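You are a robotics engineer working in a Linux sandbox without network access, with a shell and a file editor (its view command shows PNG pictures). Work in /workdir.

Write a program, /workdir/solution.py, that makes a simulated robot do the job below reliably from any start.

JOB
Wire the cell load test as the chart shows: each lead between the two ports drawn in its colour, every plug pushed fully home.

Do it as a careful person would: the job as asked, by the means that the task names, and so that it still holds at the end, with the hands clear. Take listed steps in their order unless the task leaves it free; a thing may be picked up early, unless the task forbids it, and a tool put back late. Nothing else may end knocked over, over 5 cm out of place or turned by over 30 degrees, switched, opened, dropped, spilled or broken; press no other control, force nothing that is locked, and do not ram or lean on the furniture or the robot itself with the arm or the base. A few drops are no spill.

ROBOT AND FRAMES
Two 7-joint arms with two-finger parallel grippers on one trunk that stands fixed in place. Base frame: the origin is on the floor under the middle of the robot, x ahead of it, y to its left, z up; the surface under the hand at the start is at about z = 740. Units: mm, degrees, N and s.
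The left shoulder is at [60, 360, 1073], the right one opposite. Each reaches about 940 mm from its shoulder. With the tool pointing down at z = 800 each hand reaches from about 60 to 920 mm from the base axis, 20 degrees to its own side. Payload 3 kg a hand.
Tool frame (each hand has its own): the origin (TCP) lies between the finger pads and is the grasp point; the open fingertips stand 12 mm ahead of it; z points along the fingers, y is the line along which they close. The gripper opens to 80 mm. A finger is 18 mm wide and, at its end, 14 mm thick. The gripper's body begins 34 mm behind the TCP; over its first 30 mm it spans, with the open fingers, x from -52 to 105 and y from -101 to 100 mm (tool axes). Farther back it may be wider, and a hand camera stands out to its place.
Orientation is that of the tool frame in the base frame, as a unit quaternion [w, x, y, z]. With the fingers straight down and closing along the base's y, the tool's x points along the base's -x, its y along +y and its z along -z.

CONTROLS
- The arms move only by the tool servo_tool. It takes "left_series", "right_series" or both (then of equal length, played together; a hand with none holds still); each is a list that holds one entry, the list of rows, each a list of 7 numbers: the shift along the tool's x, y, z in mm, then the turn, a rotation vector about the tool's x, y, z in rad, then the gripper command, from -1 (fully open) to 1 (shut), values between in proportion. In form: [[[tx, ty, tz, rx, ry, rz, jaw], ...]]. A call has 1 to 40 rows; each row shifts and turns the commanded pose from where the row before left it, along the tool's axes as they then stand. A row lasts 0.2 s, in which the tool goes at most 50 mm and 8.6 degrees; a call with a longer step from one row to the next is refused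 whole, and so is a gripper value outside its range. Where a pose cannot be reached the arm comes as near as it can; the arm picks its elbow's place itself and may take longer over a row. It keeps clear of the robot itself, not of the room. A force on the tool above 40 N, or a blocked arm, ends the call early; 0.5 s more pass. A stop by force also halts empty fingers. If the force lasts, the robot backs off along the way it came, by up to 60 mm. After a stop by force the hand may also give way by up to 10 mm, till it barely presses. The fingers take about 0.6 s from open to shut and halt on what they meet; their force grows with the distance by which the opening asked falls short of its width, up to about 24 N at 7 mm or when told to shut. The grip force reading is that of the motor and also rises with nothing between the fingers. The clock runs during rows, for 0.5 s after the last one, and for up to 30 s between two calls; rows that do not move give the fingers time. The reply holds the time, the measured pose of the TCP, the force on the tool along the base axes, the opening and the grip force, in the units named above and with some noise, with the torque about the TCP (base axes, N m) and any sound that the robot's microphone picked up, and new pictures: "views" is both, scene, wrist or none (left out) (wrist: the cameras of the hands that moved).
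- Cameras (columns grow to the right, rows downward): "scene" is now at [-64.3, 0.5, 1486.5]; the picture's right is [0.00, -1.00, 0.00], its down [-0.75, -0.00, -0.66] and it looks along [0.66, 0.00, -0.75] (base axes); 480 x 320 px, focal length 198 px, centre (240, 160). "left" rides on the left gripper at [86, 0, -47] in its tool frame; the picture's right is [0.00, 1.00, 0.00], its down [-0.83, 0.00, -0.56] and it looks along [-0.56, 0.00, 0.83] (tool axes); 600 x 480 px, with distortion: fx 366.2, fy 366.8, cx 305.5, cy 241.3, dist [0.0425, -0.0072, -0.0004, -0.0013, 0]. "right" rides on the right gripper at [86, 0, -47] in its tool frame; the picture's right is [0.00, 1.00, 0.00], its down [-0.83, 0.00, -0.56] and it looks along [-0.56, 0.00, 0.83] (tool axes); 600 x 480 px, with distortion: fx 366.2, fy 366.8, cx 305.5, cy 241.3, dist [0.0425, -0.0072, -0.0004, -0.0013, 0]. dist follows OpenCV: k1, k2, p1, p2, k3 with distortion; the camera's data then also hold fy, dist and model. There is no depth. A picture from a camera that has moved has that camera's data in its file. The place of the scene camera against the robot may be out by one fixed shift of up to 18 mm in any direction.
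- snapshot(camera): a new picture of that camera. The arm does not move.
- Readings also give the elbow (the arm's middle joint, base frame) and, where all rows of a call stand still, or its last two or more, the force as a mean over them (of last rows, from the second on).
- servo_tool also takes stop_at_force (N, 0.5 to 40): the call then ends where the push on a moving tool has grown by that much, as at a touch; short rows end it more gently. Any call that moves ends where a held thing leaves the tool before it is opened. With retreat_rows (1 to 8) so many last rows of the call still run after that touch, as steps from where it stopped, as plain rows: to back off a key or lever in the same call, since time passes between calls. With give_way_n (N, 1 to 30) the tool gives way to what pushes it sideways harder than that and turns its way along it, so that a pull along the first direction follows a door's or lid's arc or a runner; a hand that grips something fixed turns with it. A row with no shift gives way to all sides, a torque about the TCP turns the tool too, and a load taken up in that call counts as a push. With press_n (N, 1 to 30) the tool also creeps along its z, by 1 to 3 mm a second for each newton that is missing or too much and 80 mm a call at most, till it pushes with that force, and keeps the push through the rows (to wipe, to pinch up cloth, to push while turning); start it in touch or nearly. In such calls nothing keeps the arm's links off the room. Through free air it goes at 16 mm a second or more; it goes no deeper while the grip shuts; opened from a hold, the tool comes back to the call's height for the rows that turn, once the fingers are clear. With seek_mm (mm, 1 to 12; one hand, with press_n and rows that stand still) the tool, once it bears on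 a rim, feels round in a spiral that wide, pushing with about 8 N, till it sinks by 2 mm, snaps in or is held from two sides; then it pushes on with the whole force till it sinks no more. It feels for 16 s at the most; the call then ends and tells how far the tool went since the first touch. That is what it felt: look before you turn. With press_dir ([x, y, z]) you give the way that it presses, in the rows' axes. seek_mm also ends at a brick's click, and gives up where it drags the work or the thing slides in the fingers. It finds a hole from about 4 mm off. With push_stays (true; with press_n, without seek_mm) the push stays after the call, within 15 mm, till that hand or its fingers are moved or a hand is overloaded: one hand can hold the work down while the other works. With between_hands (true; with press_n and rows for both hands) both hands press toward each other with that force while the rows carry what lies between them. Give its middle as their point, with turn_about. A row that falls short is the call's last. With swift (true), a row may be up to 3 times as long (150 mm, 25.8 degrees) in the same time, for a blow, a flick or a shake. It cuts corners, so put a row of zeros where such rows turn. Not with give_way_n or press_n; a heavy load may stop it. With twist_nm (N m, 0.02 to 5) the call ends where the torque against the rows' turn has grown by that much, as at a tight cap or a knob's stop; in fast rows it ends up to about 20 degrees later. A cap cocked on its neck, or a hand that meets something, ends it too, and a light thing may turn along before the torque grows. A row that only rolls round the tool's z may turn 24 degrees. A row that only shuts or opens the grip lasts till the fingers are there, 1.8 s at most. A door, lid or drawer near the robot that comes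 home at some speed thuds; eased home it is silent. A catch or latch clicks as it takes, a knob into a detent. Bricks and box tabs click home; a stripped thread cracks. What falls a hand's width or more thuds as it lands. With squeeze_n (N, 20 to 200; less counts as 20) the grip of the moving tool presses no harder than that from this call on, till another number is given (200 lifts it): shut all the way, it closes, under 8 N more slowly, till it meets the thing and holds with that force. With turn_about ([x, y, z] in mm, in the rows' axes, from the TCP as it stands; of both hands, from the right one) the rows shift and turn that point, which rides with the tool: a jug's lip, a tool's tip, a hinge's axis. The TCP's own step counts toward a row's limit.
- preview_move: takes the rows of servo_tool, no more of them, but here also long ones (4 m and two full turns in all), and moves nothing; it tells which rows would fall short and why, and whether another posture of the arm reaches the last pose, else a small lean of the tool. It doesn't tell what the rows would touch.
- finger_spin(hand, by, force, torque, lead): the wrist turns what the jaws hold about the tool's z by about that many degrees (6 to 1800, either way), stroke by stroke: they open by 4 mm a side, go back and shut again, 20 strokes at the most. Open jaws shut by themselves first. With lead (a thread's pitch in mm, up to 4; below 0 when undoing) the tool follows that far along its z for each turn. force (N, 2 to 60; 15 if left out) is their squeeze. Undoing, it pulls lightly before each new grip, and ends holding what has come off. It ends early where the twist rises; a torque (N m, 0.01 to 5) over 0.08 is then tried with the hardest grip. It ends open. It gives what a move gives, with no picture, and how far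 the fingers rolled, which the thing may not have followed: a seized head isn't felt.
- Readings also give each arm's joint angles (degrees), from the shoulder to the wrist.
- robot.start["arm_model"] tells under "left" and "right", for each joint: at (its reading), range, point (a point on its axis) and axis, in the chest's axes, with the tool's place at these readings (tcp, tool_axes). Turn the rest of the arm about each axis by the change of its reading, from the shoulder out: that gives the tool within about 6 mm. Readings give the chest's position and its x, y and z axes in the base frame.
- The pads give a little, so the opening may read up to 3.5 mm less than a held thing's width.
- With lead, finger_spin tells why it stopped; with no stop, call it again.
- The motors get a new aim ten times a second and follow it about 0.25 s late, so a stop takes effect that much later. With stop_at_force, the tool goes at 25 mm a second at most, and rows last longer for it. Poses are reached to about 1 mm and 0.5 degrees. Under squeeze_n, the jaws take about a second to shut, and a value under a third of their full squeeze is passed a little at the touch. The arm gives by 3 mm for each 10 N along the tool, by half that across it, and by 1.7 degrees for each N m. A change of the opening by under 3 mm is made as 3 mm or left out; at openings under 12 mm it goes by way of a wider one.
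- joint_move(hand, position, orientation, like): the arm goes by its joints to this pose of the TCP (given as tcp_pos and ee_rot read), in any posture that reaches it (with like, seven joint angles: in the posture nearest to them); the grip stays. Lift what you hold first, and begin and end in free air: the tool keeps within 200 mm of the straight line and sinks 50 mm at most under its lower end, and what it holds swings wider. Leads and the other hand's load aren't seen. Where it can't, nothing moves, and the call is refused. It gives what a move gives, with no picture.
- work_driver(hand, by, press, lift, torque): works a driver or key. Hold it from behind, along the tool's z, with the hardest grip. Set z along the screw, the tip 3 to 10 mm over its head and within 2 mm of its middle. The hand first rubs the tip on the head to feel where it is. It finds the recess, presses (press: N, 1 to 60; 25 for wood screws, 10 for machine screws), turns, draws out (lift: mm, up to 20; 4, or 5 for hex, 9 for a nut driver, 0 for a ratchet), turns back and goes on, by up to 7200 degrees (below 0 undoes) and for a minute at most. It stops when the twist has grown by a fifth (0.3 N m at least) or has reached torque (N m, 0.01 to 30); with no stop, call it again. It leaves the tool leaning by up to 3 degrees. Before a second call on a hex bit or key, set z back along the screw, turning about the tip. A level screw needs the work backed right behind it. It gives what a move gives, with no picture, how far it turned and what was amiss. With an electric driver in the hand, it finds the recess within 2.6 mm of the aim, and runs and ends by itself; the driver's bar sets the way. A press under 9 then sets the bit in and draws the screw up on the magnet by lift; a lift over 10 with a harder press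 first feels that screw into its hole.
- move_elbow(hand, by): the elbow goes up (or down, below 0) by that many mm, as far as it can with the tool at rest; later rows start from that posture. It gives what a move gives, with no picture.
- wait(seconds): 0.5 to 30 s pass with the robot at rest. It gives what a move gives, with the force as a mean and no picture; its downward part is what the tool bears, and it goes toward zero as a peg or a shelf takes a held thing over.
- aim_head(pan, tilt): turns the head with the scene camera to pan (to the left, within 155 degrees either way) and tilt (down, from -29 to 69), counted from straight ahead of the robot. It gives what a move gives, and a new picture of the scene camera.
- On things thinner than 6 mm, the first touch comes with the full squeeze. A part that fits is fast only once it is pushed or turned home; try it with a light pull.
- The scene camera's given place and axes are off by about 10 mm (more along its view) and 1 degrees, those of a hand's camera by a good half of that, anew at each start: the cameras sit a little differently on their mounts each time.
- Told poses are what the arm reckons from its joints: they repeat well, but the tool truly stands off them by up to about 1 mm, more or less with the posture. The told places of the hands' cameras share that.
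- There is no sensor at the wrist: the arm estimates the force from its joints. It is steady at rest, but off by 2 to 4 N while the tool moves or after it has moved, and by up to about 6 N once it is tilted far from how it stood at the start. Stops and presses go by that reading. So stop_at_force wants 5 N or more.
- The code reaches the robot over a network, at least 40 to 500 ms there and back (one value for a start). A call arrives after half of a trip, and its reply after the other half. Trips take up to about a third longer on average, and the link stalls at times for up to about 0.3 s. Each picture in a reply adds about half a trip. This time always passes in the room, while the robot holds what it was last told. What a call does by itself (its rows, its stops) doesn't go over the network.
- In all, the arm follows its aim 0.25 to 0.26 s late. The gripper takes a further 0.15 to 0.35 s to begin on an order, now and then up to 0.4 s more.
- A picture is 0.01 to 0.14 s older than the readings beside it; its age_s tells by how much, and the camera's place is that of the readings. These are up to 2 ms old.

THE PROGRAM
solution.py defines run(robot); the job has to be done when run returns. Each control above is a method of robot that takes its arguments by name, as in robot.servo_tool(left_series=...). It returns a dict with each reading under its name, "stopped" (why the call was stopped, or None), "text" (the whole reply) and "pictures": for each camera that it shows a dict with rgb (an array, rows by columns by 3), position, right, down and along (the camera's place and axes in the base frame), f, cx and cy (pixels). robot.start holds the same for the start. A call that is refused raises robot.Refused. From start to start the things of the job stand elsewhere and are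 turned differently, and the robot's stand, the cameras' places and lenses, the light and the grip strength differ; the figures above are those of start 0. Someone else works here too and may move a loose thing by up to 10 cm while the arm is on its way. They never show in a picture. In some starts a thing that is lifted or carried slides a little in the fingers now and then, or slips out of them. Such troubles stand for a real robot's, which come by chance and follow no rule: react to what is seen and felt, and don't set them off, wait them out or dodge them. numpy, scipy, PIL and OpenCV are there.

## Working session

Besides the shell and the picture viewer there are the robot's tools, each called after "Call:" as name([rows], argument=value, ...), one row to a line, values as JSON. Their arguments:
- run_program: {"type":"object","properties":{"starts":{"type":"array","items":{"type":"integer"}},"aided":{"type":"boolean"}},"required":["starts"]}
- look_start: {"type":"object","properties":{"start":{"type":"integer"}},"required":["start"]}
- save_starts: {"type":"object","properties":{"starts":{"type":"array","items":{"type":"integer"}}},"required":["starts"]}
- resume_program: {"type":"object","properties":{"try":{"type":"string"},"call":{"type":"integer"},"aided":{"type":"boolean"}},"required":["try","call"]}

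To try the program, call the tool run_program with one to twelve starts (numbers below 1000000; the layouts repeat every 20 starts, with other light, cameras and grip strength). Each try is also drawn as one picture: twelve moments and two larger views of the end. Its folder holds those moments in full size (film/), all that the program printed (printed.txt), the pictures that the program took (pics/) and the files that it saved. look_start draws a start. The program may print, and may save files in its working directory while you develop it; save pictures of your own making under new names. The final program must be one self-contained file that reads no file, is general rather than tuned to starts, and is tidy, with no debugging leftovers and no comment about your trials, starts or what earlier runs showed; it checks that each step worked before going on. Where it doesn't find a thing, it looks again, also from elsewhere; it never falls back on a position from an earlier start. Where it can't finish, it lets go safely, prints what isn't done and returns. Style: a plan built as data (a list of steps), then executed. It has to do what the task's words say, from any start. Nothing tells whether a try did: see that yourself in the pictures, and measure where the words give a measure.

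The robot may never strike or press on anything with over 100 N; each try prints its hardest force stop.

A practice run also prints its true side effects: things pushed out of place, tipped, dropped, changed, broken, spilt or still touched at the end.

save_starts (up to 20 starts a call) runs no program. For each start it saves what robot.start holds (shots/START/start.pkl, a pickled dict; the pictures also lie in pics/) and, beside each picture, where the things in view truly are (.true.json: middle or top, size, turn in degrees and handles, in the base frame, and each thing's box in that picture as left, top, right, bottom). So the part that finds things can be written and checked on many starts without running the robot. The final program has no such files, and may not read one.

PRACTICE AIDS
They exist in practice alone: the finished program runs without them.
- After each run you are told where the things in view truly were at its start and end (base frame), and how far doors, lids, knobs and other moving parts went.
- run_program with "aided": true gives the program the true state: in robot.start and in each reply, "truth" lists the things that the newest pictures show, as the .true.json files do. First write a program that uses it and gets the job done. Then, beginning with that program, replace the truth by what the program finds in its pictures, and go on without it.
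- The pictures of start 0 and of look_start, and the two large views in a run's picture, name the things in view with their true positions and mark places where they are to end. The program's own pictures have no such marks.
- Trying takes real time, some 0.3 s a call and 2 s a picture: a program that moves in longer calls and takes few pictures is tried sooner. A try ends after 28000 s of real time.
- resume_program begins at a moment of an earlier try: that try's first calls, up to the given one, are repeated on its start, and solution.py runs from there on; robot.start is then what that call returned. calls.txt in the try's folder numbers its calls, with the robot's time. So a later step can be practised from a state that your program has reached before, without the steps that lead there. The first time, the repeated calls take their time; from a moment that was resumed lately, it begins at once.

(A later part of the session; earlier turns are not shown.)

```bash
cd /workdir && cat src/c_see.py src/d_table.py
```

```text
# ---------------------------------------------------------------- reading the chart

# How much of the paper's red, green and blue each ink takes away.
INKS = unit(np.array([[0.15, 1.0, 1.0], [0.02, 0.12, 1.0], [1.0, 0.25, 0.75], [1.0, 0.6, 0.02], [1.0, 1.0, 1.0]]))


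def read_chart(view):
    """The colour drawn at each port from left to right, or None.

    A line across the paper just under the drawn instruments cuts one stroke for each port.
    """
    upright = view.rgb[::-1, ::-1] if view.axes[2, 1] > 0 else view.rgb
    colour = cv2.GaussianBlur(log_colour(upright), (1, 5), 1.2)
    paper = cv2.morphologyEx(colour, cv2.MORPH_CLOSE, np.ones((1, 15), np.uint8))
    light = paper.min(2)
    white = (light > np.percentile(light, 95) - 0.45) & (paper.max(2) - light < 0.25)
    ink = (paper - colour) * white[..., None]
    columns = np.arange(ink.shape[1])
    votes = {}
    for slope in np.arange(-0.1, 0.101, 0.02):
        for row in range(32, ink.shape[0] - 32):
            line = ink[np.rint(row + slope * (columns - columns.mean())).astype(int), columns]
            ends = np.flatnonzero(np.diff(np.r_[0, line.max(1) > 0.45, 0])).reshape(-1, 2)
            if len(ends) == len(SOCKET_NAMES):
                names = tuple(COLOURS[np.argmax(INKS @ line[a:b].sum(0))] for a, b in ends)
                if all(names.count(name) == 2 for name in COLOURS):
                    votes[names] = votes.get(names, 0) + 1
    if votes and max(votes.values()) >= max(8, 0.8 * sum(votes.values())):
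        return max(votes, key=votes.get)
    return None


# ---------------------------------------------------------------- seeing the leads

# Colours against the mat's, as logarithms of red/green, blue/green and green, with their spreads.
# The five leads come first, then the mat, then the other things around.
TINTS = np.array([[1.28, 0.14, -0.66], [0.51, -1.05, 0.30], [-0.45, -0.35, 0.00], [-0.13, 0.76, -0.26],
                  [0.35, 0.18, -0.95], [0.00, 0.00, -0.10], [0.42, 0.18, 0.15], [0.66, -0.10, 0.20],
                  [0.85, -0.15, -1.20], [1.00, -0.75, 0.00], [0.62, 0.04, -0.50]], np.float32)
SPREADS = np.array([[0.26, 0.16, 0.35], [0.14, 0.30, 0.35], [0.17, 0.11, 0.40], [0.15, 0.20, 0.35],
                    [0.12, 0.10, 0.30], [0.10, 0.08, 0.35], [0.12, 0.10, 0.35], [0.10, 0.10, 0.40],
                    [0.16, 0.14, 0.45], [0.15, 0.25, 0.40], [0.17, 0.08, 0.28]], np.float32)
MAT = len(COLOURS)


def shares(view):
    """For each pixel, the part that each of the five leads has in it."""
    colour = log_colour(cv2.GaussianBlur(view.rgb.astype(np.float32), (0, 0), 0.6))
    tint = np.stack([colour[..., 0] - colour[..., 1], colour[..., 2] - colour[..., 1], colour[..., 1]], -1)
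    coarse = tint[::4, ::4].reshape(-1, 3)
    greenish = (np.abs(coarse[:, 0] + 0.5) < 0.25) & (np.abs(coarse[:, 1] + 0.15) < 0.13)
    tint -= np.median(coarse[greenish] if greenish.sum() > 50 else coarse, axis=0)
    misfit = tint ** 2 @ (SPREADS ** -2).T - 2 * tint @ (TINTS / SPREADS ** 2).T + ((TINTS / SPREADS) ** 2).sum(1)
    likely = np.exp(-0.35 * (misfit - misfit.min(-1, keepdims=True)))
    parts = likely[..., :MAT] * ((view.hidden == 0) / likely.sum(-1))[..., None]

    # At a lead's blurred edge a pixel is partly mat; unmixing the two keeps bright leads from looking fat.
    def linear(tints):
        return np.exp(np.stack([tints[..., 0] + tints[..., 2], tints[..., 1] + tints[..., 2], tints[..., 2]], -1))

    for index in range(COLOURS.index("black")):
        mix = linear(tint) @ np.linalg.pinv(np.array([linear(TINTS[index]), np.ones(3)], np.float32))
        parts[..., index] *= ramp(mix[..., 0] / np.maximum(mix.sum(-1), 0.05), 0.2, 0.7)
    parts[..., -1] = ramp(parts[..., -1], 0.12, 0.6)
    return parts.astype(np.float32)


@dataclass(eq=False)
class Plug:
    """A plug: the middle of its body and where its pin points."""
    colour: str
    centre: np.ndarray
    yaw: float
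    score: float = 0.0

    def point(self, along, aside=0.0):
        along, aside = (np.asarray(v, float)[..., None] for v in (along, aside))
        return self.centre + along * heading(self.yaw) + aside * heading(self.yaw + 90.0)


# Patches round a plug's middle (along, aside) and what the lead's colour there counts for.
# The first two are the body's flanks, of which only the poorer counts: a cord cannot fill both.
PLUG_PATCHES = ((np.arange(-13, 13.1, 2), (-4.5, -3.0), 0.6),
                (np.arange(-13, 13.1, 2), (3.0, 4.5), 0.6),
                (np.arange(-13, 13.1, 2), (-1.0, 1.0), 0.2),
                (np.arange(-25, -17, 2), (-1.5, 0.0, 1.5), 0.12),
                (np.arange(-35, -26, 2), (-1.0, 0.0, 1.0), 0.08),
                (np.arange(-13, 13.1, 2), (-10.5, -8.5, 8.5, 10.5), -0.6),
                (np.arange(21, 27.1, 2), (-5.0, -3.5, 3.5, 5.0), -0.25),
                (np.arange(-28, -21, 2), (-7.0, -5.5, 5.5, 7.0), -0.15),
                (np.arange(37, 46, 2), (-3.0, 0.0, 3.0), -0.12))


class Scene:
    """A view, sorted into the leads' colours."""

    def __init__(self, view, bench):
        self.view, self.bench = view, bench
        self.shares = shares(view)

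    def leads(self, points):
        """For each of an array of points, how likely it shows each of the five leads."""
        leads = self.view.sample(points, self.shares) * self.view.shows(points)[..., None]
        dark_edge = (self.bench.left(points) > MAT_LEFT - 3.0) | (self.bench.out(points) > MAT_FRONT - 3.0)
        leads[dark_edge, COLOURS.index("black")] = 0.0
        return leads

    def share(self, points, colour):
        return self.leads(points)[..., COLOURS.index(colour)]

    def match(self, plug, shifts, turns):
        """The best fitting pose among the plug's, shifted and turned by these amounts."""
        half = 60.0
        patch = plug.point(*np.meshgrid(*[np.arange(-half, half + 0.1)] * 2))
        leads = self.leads(patch)
        own = leads[..., COLOURS.index(plug.colour)]
        covered = own + 0.5 * (leads.sum(-1) - own)
        offsets = np.stack(np.meshgrid(shifts, shifts), -1).reshape(-1, 1, 2) + half
        turned = Plug(plug.colour, np.zeros(3), turns[:, None, None])
        terms = []
        for along, aside, weight in PLUG_PATCHES:
            spots = turned.point(*(axis.ravel() for axis in np.meshgrid(along, aside)))[..., :2] + offsets
            terms.append(weight * look_up(covered if weight > 0 else np.ascontiguousarray(own), spots).mean(-1))
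        scores = np.minimum(terms[0], terms[1]) + sum(terms[2:])
        turn, shift = np.unravel_index(scores.argmax(), scores.shape)
        return Plug(plug.colour, plug.point(*(offsets[shift, 0] - half)), wrap(plug.yaw + turns[turn]), float(scores.max()))

    def refine(self, plug):
        """Centres the pose on the edges of the body, as far as they are free."""
        along, across = np.arange(-13.0, 13.1, 1.0), np.arange(-10.0, 10.01, 0.25)
        for _ in range(3):
            cuts = self.share(plug.point(along[:, None], across[None, :]), plug.colour)
            width = cuts.sum(1) * 0.25
            middle = cuts @ across * 0.25 / np.maximum(width, 1e-3)
            good = np.abs(width - np.clip(np.median(width), 11.0, 14.0)) < 1.2
            if good.sum() < 8 or np.ptp(along[good]) < 14:
                break
            slope, offset = np.polyfit(along[good], middle[good], 1)
            steps = np.arange(-24.0, 24.01, 0.25)
            flanks = self.share(plug.point(steps[:, None], offset + slope * steps[:, None] + [-4.6, 4.6]), plug.colour).mean(1)
            shift = flanks @ steps / flanks.sum() if abs(flanks.sum() * 0.25 - 2 * BODY_HALF - 2) < 4.5 else 0.0
            plug = Plug(plug.colour, plug.point(shift, offset), wrap(plug.yaw + np.degrees(np.arctan(slope))), plug.score)
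        return plug

    def locate(self, plug):
        """The exact pose of a plug that is expected about here, or None."""
        plug = self.match(plug, np.arange(-10, 10.1, 2), np.arange(-18, 18.1, 6))
        plug = self.match(plug, np.arange(-2, 2.1, 1), np.arange(-4, 4.1, 2))
        return self.refine(plug) if plug.score > 0.62 else None

    def locate_cord(self, pose):
        """A pose on a cord, centred on it; None if the cord is not there."""
        aside = np.arange(-7.0, 7.1, 0.5)
        spots = at_height(pose.point(np.arange(-8.0, 8.1, 2.0)[:, None], aside), TABLE_Z + 3.0)
        cut = self.share(spots, pose.colour).mean(0)
        return replace(pose, centre=pose.point(0.0, cut @ aside / cut.sum())) if cut.sum() > 3.0 else None

    def find_plugs(self, colour, grid, leads):
        """The plugs of a colour within a map of the leads, on a grid of 1 mm on the table."""
        own = np.ascontiguousarray(leads[..., COLOURS.index(colour)])
        body = cv2.getStructuringElement(cv2.MORPH_ELLIPSE, (9, 9)).astype(np.float32)
        thick = cv2.filter2D(own, -1, body / body.sum())
        thick = np.where(thick > 0.62, cv2.GaussianBlur(own, (0, 0), 7.0), 0.0)
        thick[cv2.blur(own, (41, 41)) > 0.6] = 0.0
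        plugs = []
        for _ in range(14):
            peak = np.unravel_index(thick.argmax(), thick.shape)
            if thick[peak] < 0.2:
                break
            cv2.circle(thick, peak[::-1], 12, 0.0, -1)
            plug = self.match(Plug(colour, grid[peak], 0.0), np.arange(-8, 8.1, 2), np.arange(0, 360, 12))
            plug = self.match(plug, np.arange(-3, 3.1, 1), np.arange(-9, 9.1, 3))
            if plug.score > 0.45:
                plugs.append(self.refine(plug))
        return distinct(plugs)


def distinct(plugs):
    """The plugs, best first, without repeated sightings of one and the same."""
    kept = []
    for plug in sorted(plugs, key=lambda p: -p.score):
        axis = plug.point(np.array([-10.0, 0.0, 10.0]))
        if all(other.colour != plug.colour
               or np.linalg.norm(other.point(np.arange(-24.0, 17.0, 4.0))[:, None] - axis, axis=-1).min() > 8.0
               for other in kept):
            kept.append(plug)
    return kept


# ---------------------------------------------------------------- the state of the bench

MAP_DEPTH, MAP_HALF = 380.0, 420.0


def distance_to(marks):
    return cv2.distanceTransform((~marks).astype(np.uint8), cv2.DIST_L2, 3)


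def seated_plug(bench, socket, colour=""):
    return Plug(colour, bench.sockets[socket] - SEATED_OUT * bench.inward, bench.yaw)


def cord_curve(one, other):
    """The line that a cord is likely to take between two plugs."""
    start, end = (plug.point(SLEEVE_END) for plug in (one, other))
    t = np.linspace(0.0, 1.0, 21)[:, None]
    handle = 200.0
    for _ in range(6):
        curve = ((1 - t) ** 3 * start + 3 * t * (1 - t) ** 2 * (start - handle * heading(one.yaw))
                 + 3 * t ** 2 * (1 - t) * (end - handle * heading(other.yaw)) + t ** 3 * end)
        handle *= (CORD_LENGTH / length(np.diff(curve, axis=0)).sum()) ** 1.5
    return curve


def trace_cord(seen, plug, reach=CORD_LENGTH):
    """The cord as far as it can be followed from a plug: a pose every 5 mm, facing back to the plug."""
    own = COLOURS.index(plug.colour)
    turns = np.arange(-24.0, 24.1, 3.0)
    trail, unseen = [Plug(plug.colour, at_height(plug.point(SLEEVE_END), TABLE_Z + 3.0), plug.yaw)], 0
    while len(trail) <= reach / 5.0 and unseen < 5:
        tries = Plug(plug.colour, trail[-1].centre, trail[-1].yaw + turns[:, None])
        leads = seen.leads(tries.point(np.arange(-18.0, -2.0, 2.0))).mean(1)
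        score = 0.75 * leads[:, own] + 0.25 * leads.sum(1) + 0.1 - 0.003 * np.abs(turns)
        unseen = unseen + 1 if leads[:, own].max() < 0.25 else 0
        weight = np.maximum(score - 0.8 * score.max(), 0.0)
        yaw = wrap(trail[-1].yaw + weight @ turns / weight.sum())
        trail.append(Plug(plug.colour, trail[-1].centre - 5.0 * heading(yaw), yaw))
    return trail[:len(trail) - unseen]


class Table:
    """What a survey shows: which sockets hold their plug, where the loose plugs lie, and all cords."""

    def __init__(self, scenes, bench, wiring, plugged, setbacks):
        self.scenes, self.bench, self.wiring, self.setbacks = scenes, bench, wiring, setbacks
        out, left = np.meshgrid(np.arange(MAP_DEPTH), np.arange(-MAP_HALF, MAP_HALF), indexing="ij")
        self.grid = bench.place(out, left, LYING_Z)
        distances = np.array([length(self.grid - scene.view.position) + 1e3 * ~scene.view.in_sight(self.grid)
                              for scene in scenes])
        maps = [scene.leads(self.grid - 2.0 * UP) * (bench.out(self.grid) > 4.0)[..., None] for scene in scenes]
        nearest = distances.argmin(0)[..., None]
        self.map = np.choose(nearest, maps)
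        self.rgb = np.choose(nearest, [scene.view.sample(self.grid - 2.0 * UP) for scene in scenes])
        maps = [leads * (distance < distances.min(0) + 60.0)[..., None] for leads, distance in zip(maps, distances)]
        self.seated = {socket: seated_plug(bench, socket, wiring[socket]) for socket in plugged if self.holds_plug(socket)}
        self.loose = {}
        for colour in COLOURS:
            found = [replace(plug, score=self.trust(plug))
                     for scene, leads in zip(scenes, maps) for plug in scene.find_plugs(colour, self.grid, leads)
                     if not self.is_seated(plug, scene.view)]
            self.loose[colour] = [plug for plug in distinct(found) if plug.score > 0.55][:len(self.free_sockets(colour))]

    def holds_plug(self, socket):
        """False if the pictures show that the plug has left its socket."""
        body = seated_plug(self.bench, socket).point(np.arange(-13.0, 6.0, 2.0)[:, None], np.array([-3.5, 0.0, 3.5]))
        seen = [scene.leads(body).mean((0, 1)) for scene in self.scenes if scene.view.in_sight(body).all()]
        own = COLOURS.index(self.wiring[socket])
        return max((0.4 * leads[own] + 0.6 * leads.sum() for leads in seen), default=1.0) > 0.5

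    def is_seated(self, plug, view):
        """Whether a sighting is that of a plug in a socket, taken for one on the mat."""
        raised = view.meets(plug.centre, SOCKET_Z)
        return any(length(other.point(np.arange(-30.0, 21.0, 5.0)) - raised).min() < 8.0
                   for other in self.seated.values() if other.colour == plug.colour)

    def failures(self, pose, radius=8.0):
        """How often a try at this lead has failed about here."""
        return sum(other.colour == pose.colour and length(other.centre - pose.centre) < radius for other in self.setbacks)

    def trust(self, plug):
        return plug.score - 0.02 * self.failures(plug) - 0.15 * ramp(self.bench.off_mat(plug.centre), 0.0, 15.0)

    def sockets(self, colour):
        return tuple(socket for socket, drawn in enumerate(self.wiring) if drawn == colour)

    def free_sockets(self, colour):
        return [socket for socket in self.sockets(colour) if socket not in self.seated]

    def finished(self):
        return [colour for colour in COLOURS if not self.free_sockets(colour)]

    def plugs(self):
        return [plug for plugs in self.loose.values() for plug in plugs] + list(self.seated.values())

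    def others(self, plug):
        return [other for other in self.plugs() if other is not plug]

    def partner(self, plug):
        return next((other for other in self.others(plug) if other.colour == plug.colour), None)

    def missing(self):
        return [colour for colour in COLOURS if len(self.loose[colour]) < len(self.free_sockets(colour))]

    def pixels(self, points):
        return np.stack([self.bench.left(points) + MAP_HALF, self.bench.out(points)], -1)

    def at(self, image, points):
        """An image on the survey's grid, read at points."""
        return look_up(image, self.pixels(points))

    def leads(self, points):
        return self.at(self.map, points)

    def trail(self, plug, reach=CORD_LENGTH):
        """The traced cord of a loose plug, or of one in a socket."""
        view = min((scene.view for scene in self.scenes), key=lambda view: length(view.position - plug.centre))
        return trace_cord(self, replace(plug, centre=view.meets(plug.centre, LYING_Z)), reach)

    def towing_hand(self, plug):
        """The hand that lays this plug's lead so that the bend set in its cord faces the robot."""
        turning = wrap(np.diff([pose.yaw for pose in self.trail(plug, 0.75 * CORD_LENGTH)])).sum()
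        return "right" if turning > 0 else "left"

    def crossings(self, plug):
        """The leads that meet a plug's cord: how far along it, their colour and whether they lie on top."""
        own = COLOURS.index(plug.colour)
        cuts = np.vstack([pose.point(-np.arange(5.0)[:, None], np.arange(-6.0, 6.1, 0.5)) for pose in self.trail(plug)])
        leads, rgb, middle = self.leads(cuts), self.at(self.rgb, cuts), slice(9, 16)
        found = []
        for other in set(range(len(COLOURS))) - {own}:
            met = leads[:, 4:-4, other].sum(1) > 4.0
            for start, end in np.flatnonzero(np.diff(np.r_[0, met, 0])).reshape(-1, 2):
                near = slice(max(start - 10, 0), end + 10)
                weights = leads[near][..., [own, other]] ** 4 + 1e-9
                mine, theirs = np.einsum("ijk,ijc->kc", weights, rgb[near]) / weights.sum((0, 1))[:, None]
                # A cord that lies on top keeps its colour all the way across the other.
                break_up = length(rgb[start:end, middle] - mine).min(1) / max(length(theirs - mine), 1.0)
                place = start + break_up.argmax()
                on_plug = any(length(body.centre - cuts[place, 12]) < 22.0 for body in self.loose[COLOURS[other]])
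                found.append((place, COLOURS[other], break_up.max() > 0.55 and not on_plug))
        return found

    def far_apart(self, one, other):
        """Whether two plugged-in leads would be stretched if they were linked like a chain."""
        first, second = (SOCKET_OFFSETS[list(self.sockets(colour))].mean() for colour in (one, other))
        return abs(first - second) > CORD_LENGTH - 110.0

    def linked(self):
        """The colours of finished leads that are far apart but meet, and so pull at each other."""
        marks = {colour: self.cord_marks(colour) & (self.bench.out(self.grid) > 50.0) for colour in self.finished()}
        return {colour for pair in combinations(marks, 2) for colour in pair if self.far_apart(*pair)
                and distance_to(marks[pair[0]])[marks[pair[1]]].min(initial=np.inf) < 4.0}

    def marks(self, colours):
        """An image of where the leads of these colours show."""
        taken = self.map[..., [COLOURS.index(colour) for colour in colours]].sum(-1) > 0.5
        return cv2.morphologyEx(taken.astype(np.uint8), cv2.MORPH_OPEN, np.ones((2, 2), np.uint8)) > 0

    def cord_marks(self, colour):
        """The marks of a finished lead, without any that its cord cannot reach."""
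        ends = [seated_plug(self.bench, socket).point(SLEEVE_END) for socket in self.sockets(colour)]
        return self.marks([colour]) & (sum(length(self.grid - end) for end in ends) < CORD_LENGTH + 25.0)

    def clearance(self, colours):
        """An image of the distance to the nearest lead of these colours."""
        return distance_to(self.marks(colours))

    def loop_clearance(self, colour):
        """An image of the distance to the part of the mat that a lead's loop takes in, or will once it is finished."""
        ends = [seated_plug(self.bench, socket) for socket in self.sockets(colour)]
        cord = cord_curve(*ends) if self.free_sockets(colour) else self.grid[self.cord_marks(colour)]
        outline = np.vstack([cord, *(end.point(BODY_HALF) for end in ends)])
        corners = cv2.convexHull(np.rint(self.pixels(outline)).astype(np.int32))
        return distance_to(cv2.fillConvexPoly(np.zeros(self.grid.shape[:2], np.uint8), corners, 1) > 0)


# ---------------------------------------------------------------- choosing a grasp

GRASP_Z = TABLE_Z + 15.7
CORD_GRASP_Z = TABLE_Z + 12.9
HOVER_Z = TABLE_Z + 80.0
FINGER_THICKNESS = 14.5
CORD_OPENING = 14.0
DRAW_MARGIN = 20.0      # a plug is drawn this far beyond a cord that lay over its own

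# Points on the gripper's underside, camera and fingers, in tool axes.
GRIPPER_HULL = np.array([(x, y, -34.0) for x in (-22.0, 22.0) for y in np.linspace(-101.0, 101.0, 41)]
                        + [(x, y, -40.0) for x in (-52.0, 70.0, 88.0, 105.0) for y in (-20.0, 20.0)]
                        + [(x, y, -25.0) for x in (-11.0, 11.0) for y in (-36.0, 36.0)])
# Tilt and roll of the hand at a grasp; a roll lifts one end of the gripper over the instruments.
LEANS = ((0.0, 0.0), (6.0, 0.0), (12.0, 0.0), (0.0, -7.0), (0.0, 7.0))


@dataclass
class Grasp:
    """A hand's hold on a plug's body."""
    hand: str
    jaws: Plug              # where the tool is and which way it faces
    along: float            # how far ahead of the plug's middle that is
    tilt: float
    roll: float
    opening: float
    clutter: np.ndarray     # how much of each lead is in the fingers' way; 1 or more in all rules it out
    cost: float

    def place(self, plug):
        """Where the tool is when it holds the plug at this pose."""
        return plug.point(self.along) + (self.jaws.centre[2] - LYING_Z) * UP

    def reaches(self, bench, plug):
        return can_pose(bench, self.hand, self.place(plug), plug.yaw, self.tilt)

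    def can_insert(self, bench, socket):
        return -11.0 < self.along < 5.0 and self.reaches(bench, seated_plug(bench, socket))


def can_pose(bench, hand, position, yaw, tilt, roll=0.0):
    """Whether the arm reaches the pose with the gripper clear of the instruments."""
    low, high = YAW_RANGE[hand]
    axes = attitude(yaw, tilt, roll)
    hull = position + GRIPPER_HULL @ axes.T
    out, left = bench.out(hull), bench.left(hull)
    knocks = any(((out < -back) & (hull[:, 2] < TABLE_Z + top) & (np.abs(left - middle) < half)).any()
                 for back, top, middle, half in INSTRUMENT_TOPS)
    return low <= wrap(yaw) <= high and stretch(hand, position, axes) < LONGEST_STRETCH and not knocks


def clutter(seen, held, jaws, opening, others):
    """How much of each lead is in the way of fingers that come down round a plug's body or a cord."""
    on_body = jaws.centre[2] == GRASP_Z
    along, aside = np.meshgrid(np.arange(-11.0, 11.1), np.arange(-30.0, 30.1), indexing="ij")
    points = at_height(jaws.point(along, aside), LYING_Z if on_body else TABLE_Z + 3.0)
    leads = seen.leads(points)
    off_axis = np.abs((points - held.centre) @ heading(held.yaw + 90.0))
    leads[off_axis < (8.5 if on_body else 5.5), COLOURS.index(held.colour)] = 0.0
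    covered = np.abs(aside) < opening / 2 + FINGER_THICKNESS
    # Fingers on a plug's body stay just above cords that lie flat; fingers on a cord do not.
    weight = np.select([off_axis < 4.0, np.abs(aside) < opening / 2 + 1.0, covered],
                       [1 / 25.0, 1 / 130.0, 1 / 700.0] if on_body else [1 / 25.0, 1 / 25.0, 1 / 30.0], 0.0)
    amounts = np.einsum("ij,ijk->k", weight, np.where(leads > 0.5, leads, 0.0))
    for other in others:
        offset = points[covered & (np.abs(along) < 10.0)] - other.centre
        ahead, beside = offset @ heading(other.yaw), np.abs(offset @ heading(other.yaw + 90.0))
        stiff_from = SLEEVE_END if other.centre[2] < GRASP_Z else SLEEVE_END - 25.0
        inside = ((np.abs(ahead) < BODY_HALF + 1.0) & (beside < BODY_RADIUS + 1.2)
                  | (ahead > stiff_from) & (ahead < PIN_END) & (beside < 4.0))
        amounts[COLOURS.index(other.colour)] += inside.sum() / 28.0
    return amounts


def find_grasps(seen, bench, plug, others, setbacks):
    """The ways to take a lying plug, cheapest first."""
    failures = [failed for failed in setbacks if failed.colour == plug.colour and length(failed.centre - plug.centre) < 40.0]
    found = []
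    for along, skew in product((-3.0, -7.0, 2.0, -10.0, 11.0), (0.0, -12.0, 12.0, -24.0, 24.0)):
        jaws = Plug(plug.colour, at_height(plug.point(along), GRASP_Z), wrap(plug.yaw + skew))
        opening = 17.0 + 0.45 * abs(skew)
        amounts = clutter(seen, plug, jaws, opening, others)
        amounts[COLOURS.index(plug.colour)] += sum(0.7 if length(failed.centre - jaws.centre) < 14.0 else 0.35
                                                   for failed in failures)
        for hand, (tilt, roll) in product(HANDS, LEANS):
            if can_pose(bench, hand, jaws.centre, jaws.yaw, tilt, roll):
                cost = (amounts.sum() + abs(along + 3.0) / 40.0 + (abs(skew) + tilt) / 80.0 + abs(roll) / 30.0
                        + stretch(hand, jaws.centre, FINGERS_DOWN) / 1e4)
                found.append(Grasp(hand, jaws, along, tilt, roll, opening, amounts, cost))
    return sorted(found, key=lambda grasp: grasp.cost)


@dataclass
class Draw:
    """A way to slide a plug by its cord: the hand, its hold, where that goes and the leads that the plug passes."""
    hand: str
    hold: Plug
    end: np.ndarray
    passes: set


def find_draw(table, plug, loops, beyond, loose_crossings):
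    """The best way to slide a plug to a free place, or None.

    The plug has to come out of these loops and past the place that lies so far along its cord.
    It should stop short of the loose leads that cross its cord, which it would rake along.
    """
    bench, others, trail = table.bench, table.others(plug), table.trail(plug, 0.7 * CORD_LENGTH)
    anchors = [other.point(SLEEVE_END) for other in table.seated.values() if other.colour == plug.colour]
    holds = [replace(pose, centre=at_height(pose.centre, CORD_GRASP_Z)) for pose in trail]
    hindrances = [clutter(table, pose, hold, CORD_OPENING, others).sum() + 0.7 * table.failures(hold, 14.0)
                  for pose, hold in zip(trail, holds)]

    def passed(distance):
        return {colour for place, colour in loose_crossings if place < distance - 10.0}

    options = []
    for index, rest in enumerate(trail):
        margins = [table.at(loop, rest.centre) for loop in loops] + [5.0 * index - beyond, bench.out(rest.centre) - 40.0]
        if min(margins) >= DRAW_MARGIN:
            distance = 5.0 * index - SLEEVE_END
            crowding = clutter(table, rest, replace(rest, centre=at_height(rest.centre, GRASP_Z)), 17.0, others).sum()
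            cost = 2.0 * min(crowding, 1.5) + distance / 300.0 + 3.0 * ramp(bench.out(rest.centre), 250.0, 290.0)
            cost += 2.0 * len(passed(distance))
            options += [(cost + hindrances[later] + (later - index + abs(swing) / 4.0) / 30.0, distance, later, swing)
                        for later in range(max(index, 1), len(trail)) if hindrances[later] < 1.0
                        for swing in (0.0, -25.0, 25.0, -50.0, 50.0)]
    for _, distance, index, swing in sorted(options):
        hold = holds[index]
        end = hold.centre + distance * heading(bearing(hold.centre - plug.centre) + swing)
        taut = any(length(end - anchor) > CORD_LENGTH - 5.0 * index - 15.0 for anchor in anchors)
        if not taut and bench.out(end) > 60.0 and abs(bench.left(end)) < MAT_LEFT:
            hands = sorted(HANDS, key=lambda hand: stretch(hand, hold.centre, FINGERS_DOWN))
            for yaw, hand in product((hold.yaw, wrap(hold.yaw + 180.0)), hands):
                if all(can_pose(bench, hand, place, yaw, 0.0) for place in (hold.centre, end)):
                    return Draw(hand, replace(hold, yaw=yaw), end, passed(distance))
    return None


def hooked_length(seen, plug):
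    """How far a plug has to be drawn back to come out from under cords, which rise toward the sockets."""
    along = np.arange(SLEEVE_END, PIN_END + 4.0)
    aside = np.where(along > BODY_HALF, 1.0, 0.3)[:, None] * [-4.5, -3.5, 3.5, 4.5]
    points = plug.point(along[:, None], aside)
    rise = (SOCKET_Z - LYING_Z) * ramp(seen.bench.out(points), 120.0, 50.0)[..., None] * UP
    foreign = np.delete(seen.leads(np.array([points, points + rise])), COLOURS.index(plug.colour), -1).sum(-1)
    crossed = np.convolve(foreign.mean(2).max(0), np.ones(5), "same") > 1.6
    own = seen.share(plug.point(along[:, None], np.array([-10.5, 10.5])), plug.colour)
    crossed |= cv2.dilate(own, np.ones((15, 1))).min(1) > 0.6
    return PIN_END + 5.0 - along[crossed][0] if crossed.any() else 0.0
```

```bash
cd /workdir && cat src/d_z_plan.py src/e_rig.py
```

```text
# ---------------------------------------------------------------- planning

SLACK_REACH = 310.0     # two plugs of a lead can be this far apart without dragging each other
RUN_UP = 35.0           # a plug is drawn forward this far as it is laid down, to straighten the cord
TOW_HEIGHT = 440.0      # a lead that is lifted this high by one plug hangs free


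@dataclass
class Step:
    """One thing to do: the Job's method of that name, called with these arguments."""
    action: str
    arguments: tuple = ()
    colour: str = ""
    cost: float = 0.0


def haul_cost(plug, goal, partner):
    """What it costs to take a plug to a goal (or an array of goals), given where the lead's other plug is."""
    cost = length(goal.centre - plug.centre) / 1500.0 + np.abs(goal.yaw - plug.yaw) / 900.0
    if partner is None:
        return cost
    bend = cord_curve(plug, partner)[10]
    start = bearing(plug.centre - bend)
    swing, to_partner = (wrap(bearing(other.centre - bend) - start) for other in (goal, partner))
    passes_partner = (swing * to_partner > 0) & (np.abs(swing) > abs(to_partner))
    return cost + 0.8 * passes_partner + np.maximum(length(goal.centre - partner.centre) - SLACK_REACH, 0.0) / 120.0


def resting_poses(plug, partner):
    """Poses in which a plug will stay put, with the cord's line and a cost for each.

    The cord is springy; it rests as two straight legs and a bend, curving the way that it does now.
    """
    bend = cord_curve(plug, partner)[10]
    way = np.sign(np.cross(plug.centre - bend, partner.centre - bend)[2]) or 1.0
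    swing, leg, radius, angle = (axis.ravel()[:, None] for axis in np.meshgrid(
        np.arange(-72.0, 72.1, 8.0), np.arange(60.0, 211.0, 15.0), (27.0, 38.0), np.arange(60.0, 191.0, 10.0)))
    along = np.linspace(0.0, CORD_LENGTH, 35)
    arc = radius * np.radians(angle)
    yaws = partner.yaw + 180.0 + swing * ramp(along, 0.0, 40.0) + way * angle * np.clip((along - leg) / arc, 0.0, 1.0)
    cords = at_height(partner.point(SLEEVE_END), LYING_Z) + np.cumsum(heading(yaws[:, 1:]) * along[1], axis=1)
    spots = Plug(plug.colour, cords[:, -1] - SLEEVE_END * heading(yaws[:, -1]), yaws[:, -1])
    cost = (np.abs(swing) / 150.0 + 2.0 * ramp(CORD_LENGTH - leg - arc, 70.0, 20.0))[:, 0]
    unforced = length(cords[:, len(along) // 2] - at_height(bend, LYING_Z)) - 0.55 * length(spots.centre - plug.centre)
    return spots, cords[:, 1::2], cost + np.maximum(unforced, 0.0) / 40.0


class Planner:
    """Orders the work so that leads do not get wound together.

    Upper leads go first, and a plug is drawn out from under other cords before it is lifted.
    """

    def __init__(self, table, tried):
        self.table, self.bench, self.tried = table, table.bench, tried
        self.unfinished = [colour for colour in COLOURS if table.loose[colour] or self.begun(colour)]
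        self.loops = {colour: table.loop_clearance(colour) for colour in COLOURS}
        loose = [plug for colour in self.unfinished for plug in table.loose[colour]]
        self.crossings = {plug: table.crossings(plug) for plug in loose}
        self.towing_hands = {plug: table.towing_hand(plug) for plug in table.plugs()}
        self.grasps = {plug: find_grasps(table, self.bench, plug, table.others(plug), table.setbacks) for plug in loose}
        self.direct = {(plug, socket): [grasp for grasp in self.grasps[plug] if grasp.can_insert(self.bench, socket)]
                       for plug in loose for socket in table.free_sockets(plug.colour)}
        self.draws, self.trapped = {}, set()
        for plug in loose:
            loops = [self.loops[colour] for colour in self.fences(plug)]
            loose_crossings = [(place, colour) for place, colour, _ in self.crossings[plug] if table.loose[colour]]
            places = [place for place, colour, on_top in self.crossings[plug]
                      if on_top and self.begun(plug.colour) and colour in table.finished()
                      and (place < 70.0 or table.far_apart(colour, plug.colour))]
            self.draws[plug] = find_draw(table, plug, loops, max(places, default=-DRAW_MARGIN), loose_crossings)
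            if (places or self.inside(plug, self.fences(plug), 4.0)) and tried["tow", plug.colour] < 2:
                self.trapped.add(plug)

    def begun(self, colour):
        return len(self.table.free_sockets(colour)) == 1

    def fences(self, plug):
        """The finished leads whose loops a plug must leave before its lead is begun: all that it does not lie on."""
        met = {(colour, on_top) for _, colour, on_top in self.crossings[plug]}
        return [colour for colour in self.table.finished()
                if not self.begun(plug.colour) and ((colour, True) in met or (colour, False) not in met)]

    def inside(self, plug, colours, margin):
        """Whether a plug lies within the loop of one of these leads."""
        return any(self.table.at(self.loops[colour], plug.point(-8.0)) < margin for colour in colours)

    def side(self, colour):
        """1 for a lead that belongs on the left of the bench, -1 for one on the right."""
        return -np.sign(SOCKET_OFFSETS[list(self.table.sockets(colour))].mean())

    def steps_for(self, colour, gone):
        """The cheapest steps that finish a lead once these others are finished."""
        table, plugs = self.table, self.table.loose[colour]
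        staying = np.array([other not in gone for other in COLOURS])

        def free(grasps):
            return any(grasp.clutter @ staying < 1.0 for grasp in grasps)

        def clear_up(plug):
            if self.draws[plug] is None or self.tried["draw", colour] > 6:
                return tow
            return [Step("draw", (plug,), colour, 1.0 + 2.0 * len(self.draws[plug].passes - gone))]

        def upset(plug):
            """The cost of lifting a plug from under loose leads, which drags those along."""
            return sum(4.0 * ramp(place, 450.0, 0.0) for place, other, on_top in self.crossings[plug]
                       if on_top and other in self.unfinished and other not in gone and not self.begun(colour))

        def plug_ins(order, sockets):
            steps, partner = [], table.partner(order[0])
            for plug, socket in zip(order, sockets):
                goal, share = seated_plug(self.bench, socket), 1.0 if plug is order[0] else 0.5
                if not free(self.grasps[plug]):
                    ways = clear_up(plug) or [Step("shift", (plug, socket), colour, 7.0)]
                    steps.append(replace(ways[0], cost=share * ways[0].cost))
                elif not free(self.direct[plug, socket]):
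                    steps.append(Step("shift", (plug, socket), colour, share))
                cost = float(haul_cost(plug, goal, partner)) + upset(plug) * (plug is order[0])
                steps.append(Step("plug_in", (plug, socket), colour, cost))
                partner = goal
            return steps

        handles = [plug for plug in table.seated.values() if plug.colour == colour] or sorted(
            (plug for plug in plugs if free(self.grasps[plug])),
            key=lambda plug: not free([grasp for grasp in self.grasps[plug] if grasp.hand == self.towing_hands[plug]]))
        tow = [Step("tow", (plug,), colour, 4.5) for plug in handles[:1]]
        keeps_missing = self.tried["miss", colour] >= 2
        first = list(tow) if colour in table.missing() or keeps_missing else []
        for plug in plugs:
            if plug in self.trapped:
                first += clear_up(plug)
            elif self.inside(plug, gone, 10.0):
                first.append(Step("draw", (plug,), colour, 1.0))
        options = [plug_ins(order, sockets) for order in permutations(plugs) if order
                   for sockets in permutations(table.free_sockets(colour), len(plugs))]
        return first + min(options, key=lambda steps: sum(step.cost for step in steps), default=[])

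    def plan(self):
        """The cheapest list of steps that finishes all leads in sight; awkward steps are better left for later."""
        for colour in sorted(self.table.linked(), key=lambda colour: (self.tried["unlink", colour], self.side(colour))):
            if self.tried["unlink", colour] < 2:
                return [Step("unlink", (self.table.sockets(colour)[int(self.side(colour) < 0)],), colour)]
        steps_for = cache(self.steps_for)

        def steps_in(order):
            return [step for index, colour in enumerate(order) for step in steps_for(colour, frozenset(order[:index]))]

        def cost(order):
            waiting = sum(2.0 * index for index, colour in enumerate(order) if self.begun(colour))
            return waiting + sum(step.cost * (1.0 + 0.3 / (1 + index)) for index, step in enumerate(steps_in(order)))

        return steps_in(min(permutations(self.unfinished), key=cost))

    def choose_spot(self, plug, socket, grasp):
        """Where to lay a plug: with room round it and within reach of its socket."""
        table, bench = self.table, self.bench
        partner, goal = table.partner(plug), seated_plug(bench, socket)
        if partner is None:
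            partner = Plug(plug.colour, plug.point(0.0, 50.0), plug.yaw)
        spots, cords, cost = resting_poses(plug, partner)
        room = table.clearance([colour for colour in COLOURS if colour != plug.colour])
        unfinished = table.clearance([colour for colour in self.unfinished if colour != plug.colour])
        strangers = np.array([other.centre for colour in COLOURS if colour != plug.colour
                              for other in table.loose[colour]] + [goal.centre + 1e3 * UP])
        ends = [seated_plug(bench, other).centre for other in table.free_sockets(plug.colour)]

        cost += length(spots.centre - plug.centre) / 1500.0 + 2.0 * ramp(length(spots.centre - plug.centre), 25.0, 10.0)
        cost += 2.0 * ramp(np.min([table.at(room, spots.point(along)) for along in (-14.0, 0.0, 14.0)], axis=0), 24.0, 4.0)
        cost += 0.7 * ramp(np.min([table.at(room, spots.point(along)) for along in (-26.0, 28.0, 42.0)], axis=0), 12.0, 2.0)
        cost += 2.0 * ramp(length(spots.centre - partner.centre), 55.0, 35.0)
        cost += sum(np.maximum(length(spots.centre - end) - SLACK_REACH + 60.0, 0.0) for end in ends) / 400.0
        cost += ramp(bench.out(spots.centre), 250.0, 300.0) + ramp(bench.out(spots.centre), 110.0, 70.0)
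        cost += 1.5 * ramp(length(cords[:, :, None] - strangers).min(1), 40.0, 15.0).sum(1)
        cost += 0.15 * ramp(table.at(unfinished, cords), 12.0, 4.0).sum(1)
        cost += bench.off_mat(cords).max(1) / 80.0 + ramp(bench.out(cords[:, 3:]).min(1), 60.0, 20.0)
        cost += ramp(np.abs(bench.left(cords)).max(1), MAT_LEFT, MAT_LEFT + 40.0)
        inside = (np.abs(bench.left(spots.centre)) < MAT_LEFT - 15.0) & (np.abs(bench.out(spots.centre) - 185.0) < 120.0)

        best = (np.inf, None)
        for index in np.flatnonzero(inside)[cost[inside].argsort()]:
            spot = Plug(plug.colour, spots.centre[index], wrap(spots.yaw[index]))
            if cost[index] >= best[0]:
                break
            if grasp.reaches(bench, spot) and grasp.reaches(bench, replace(spot, centre=spot.point(-RUN_UP))):
                direct = any(all(can_pose(bench, hand, pose.centre + 10.0 * UP, pose.yaw, 6.0) for pose in (spot, goal))
                             for hand in HANDS)
                best = min(best, (cost[index] + 2.0 * (not direct), spot), key=lambda entry: entry[0])
        if best[1] is None:
            raise Trouble(f"no place to lay the {plug.colour} plug")
        return best[1]

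    def choose_tow(self, plug, grasp):
        """Where to lift a lead and where to lay the held plug then, so that it lies along the mat's free front."""
        bench, side, options = self.bench, SIDE[grasp.hand], []
        room = self.table.clearance([colour for colour in COLOURS if colour != plug.colour])
        for left, out in product(side * np.arange(90.0, 211.0, 20.0), (210.0, 235.0)):
            foot = bench.place(out + 20.0, left, LYING_Z)
            spot = Plug(plug.colour, bench.place(out, left - 310.0 * side, LYING_Z), bench.yaw - 85.0 * side)
            if grasp.reaches(bench, spot):
                line = np.linspace(foot + 50.0 * bench.inward, spot.point(PIN_END), 12)
                options.append((ramp(self.table.at(room, line), 40.0, 5.0).sum() - abs(left) / 100.0, foot, spot))
        if not options:
            raise Trouble(f"no place to lay the {plug.colour} lead")
        return min(options, key=lambda option: option[0])[1:]


# ---------------------------------------------------------------- moving the robot

class Rig:
    """The robot, driven by poses in the base frame."""

    def __init__(self, robot):
        self.robot = robot
        self.reply = robot.start
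        self.jaw = {hand: -1.0 for hand in HANDS}
        self.mount = {hand: np.zeros(6) for hand in HANDS}
        self.heard = ""
        self.strain = {}        # how far a press has left a hand's commanded pose ahead of the hand

    def call(self, control, **arguments):
        self.reply = getattr(self.robot, control)(**arguments)
        self.heard += str(self.reply.get("heard") or "")
        return self.reply

    def pose(self, hand):
        w, x, y, z = self.reply[f"{hand}_ee_rot"]
        return np.array(self.reply[f"{hand}_tcp_pos"], float), Rotation.from_quat([x, y, z, w]).as_matrix()

    def opening(self, hand):
        return self.reply[f"{hand}_grip_width"]

    def force(self, hand):
        return np.array(self.reply[f"{hand}_contact_force"], float)

    def miss(self, hand, position):
        return float(np.linalg.norm(self.pose(hand)[0] - position))

    def turn_miss(self, hand, axes):
        return float(np.degrees(Rotation.from_matrix(self.pose(hand)[1].T @ axes).magnitude()))

    def yaw(self, hand):
        return float(bearing(-self.pose(hand)[1][:, 0]))

    def set_opening(self, hand, width):
        """The opening that the next rows ask for; 0 is a full squeeze."""
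        self.jaw[hand] = float(np.clip(1.0 - width / 40.0, -1.0, 1.0))

    def still(self, hand, count):
        return [[0.0] * 6 + [self.jaw[hand]]] * count

    def rows(self, hand, poses, step):
        position, axes = self.pose(hand)
        position += self.strain.pop(hand, 0.0)
        rows = []
        for goal, goal_axes in poses:
            turn = Rotation.from_matrix(axes.T @ goal_axes).as_rotvec()
            count = int(np.ceil(max(1.0, np.linalg.norm(goal - position) / step,
                                    np.degrees(np.linalg.norm(turn)) / min(8.0, 2.0 + step / 4))))
            for _ in range(count):
                shift = axes.T @ (goal - position) / count
                rows.append([*map(float, shift), *map(float, turn / count), self.jaw[hand]])
                axes = axes @ Rotation.from_rotvec(turn / count).as_matrix()
            position = goal
        return rows

    def play(self, series, **options):
        """Plays rows for one or both hands; False if the robot stopped on the way."""
        length = max(len(rows) for rows in series.values())
        padded = {hand: rows + self.still(hand, length - len(rows)) for hand, rows in series.items()}
        for first in range(0, length, 40):
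            part = {f"{hand}_series": [rows[first:first + 40]] for hand, rows in padded.items()}
            if self.call("servo_tool", **part, **options)["stopped"]:
                return False
        return True

    def move(self, hand, *poses, step=45.0, rest=0, **options):
        return self.play({hand: self.rows(hand, poses, step) + self.still(hand, rest)}, **options)

    def move_both(self, paths, rest=0):
        series = {hand: self.rows(hand, path, 45.0) for hand, path in paths.items()}
        return self.play({hand: rows + self.still(hand, rest) for hand, rows in series.items()})

    def press(self, hand, direction, force, rows, **options):
        along = self.pose(hand)[1].T @ direction
        self.play({hand: self.still(hand, rows)}, press_n=force, press_dir=along.tolist(), **options)
        self.strain[hand] = -GIVE * (self.force(hand) @ direction) * direction

    def grip(self, hand, width):
        """Sets the opening and then takes any strain off the arm; gives the opening that is reached."""
        self.set_opening(hand, width)
        self.play({hand: self.still(hand, 4) + self.rows(hand, [self.pose(hand)], 45.0)})
        return self.opening(hand)

    def look(self, hand):
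        reply = self.robot.snapshot(camera=hand)
        view = View(reply["pictures"][hand], self.mount[hand])
        position, axes = self.pose(hand)
        half = self.opening(hand) / 2
        for side in (-1.0, 1.0):
            corners = [(x, side * (half + y), z) for z, thick in ((14.0, 17.0), (-34.0, 32.0))
                       for x in (-13.0, 13.0) for y in (-1.5, thick)]
            view.hide(position + np.array(corners) @ axes.T)
        return view


def camera_pose(target, distance, yaw, tilt):
    """The tool pose that puts a point in the middle of the hand's picture at this distance."""
    axes = attitude(yaw, tilt)
    camera = np.array([86.0, 0.0, -47.0])
    along = np.array([-0.56, 0.0, 0.83])
    return target - axes @ (camera + distance * along), axes
```

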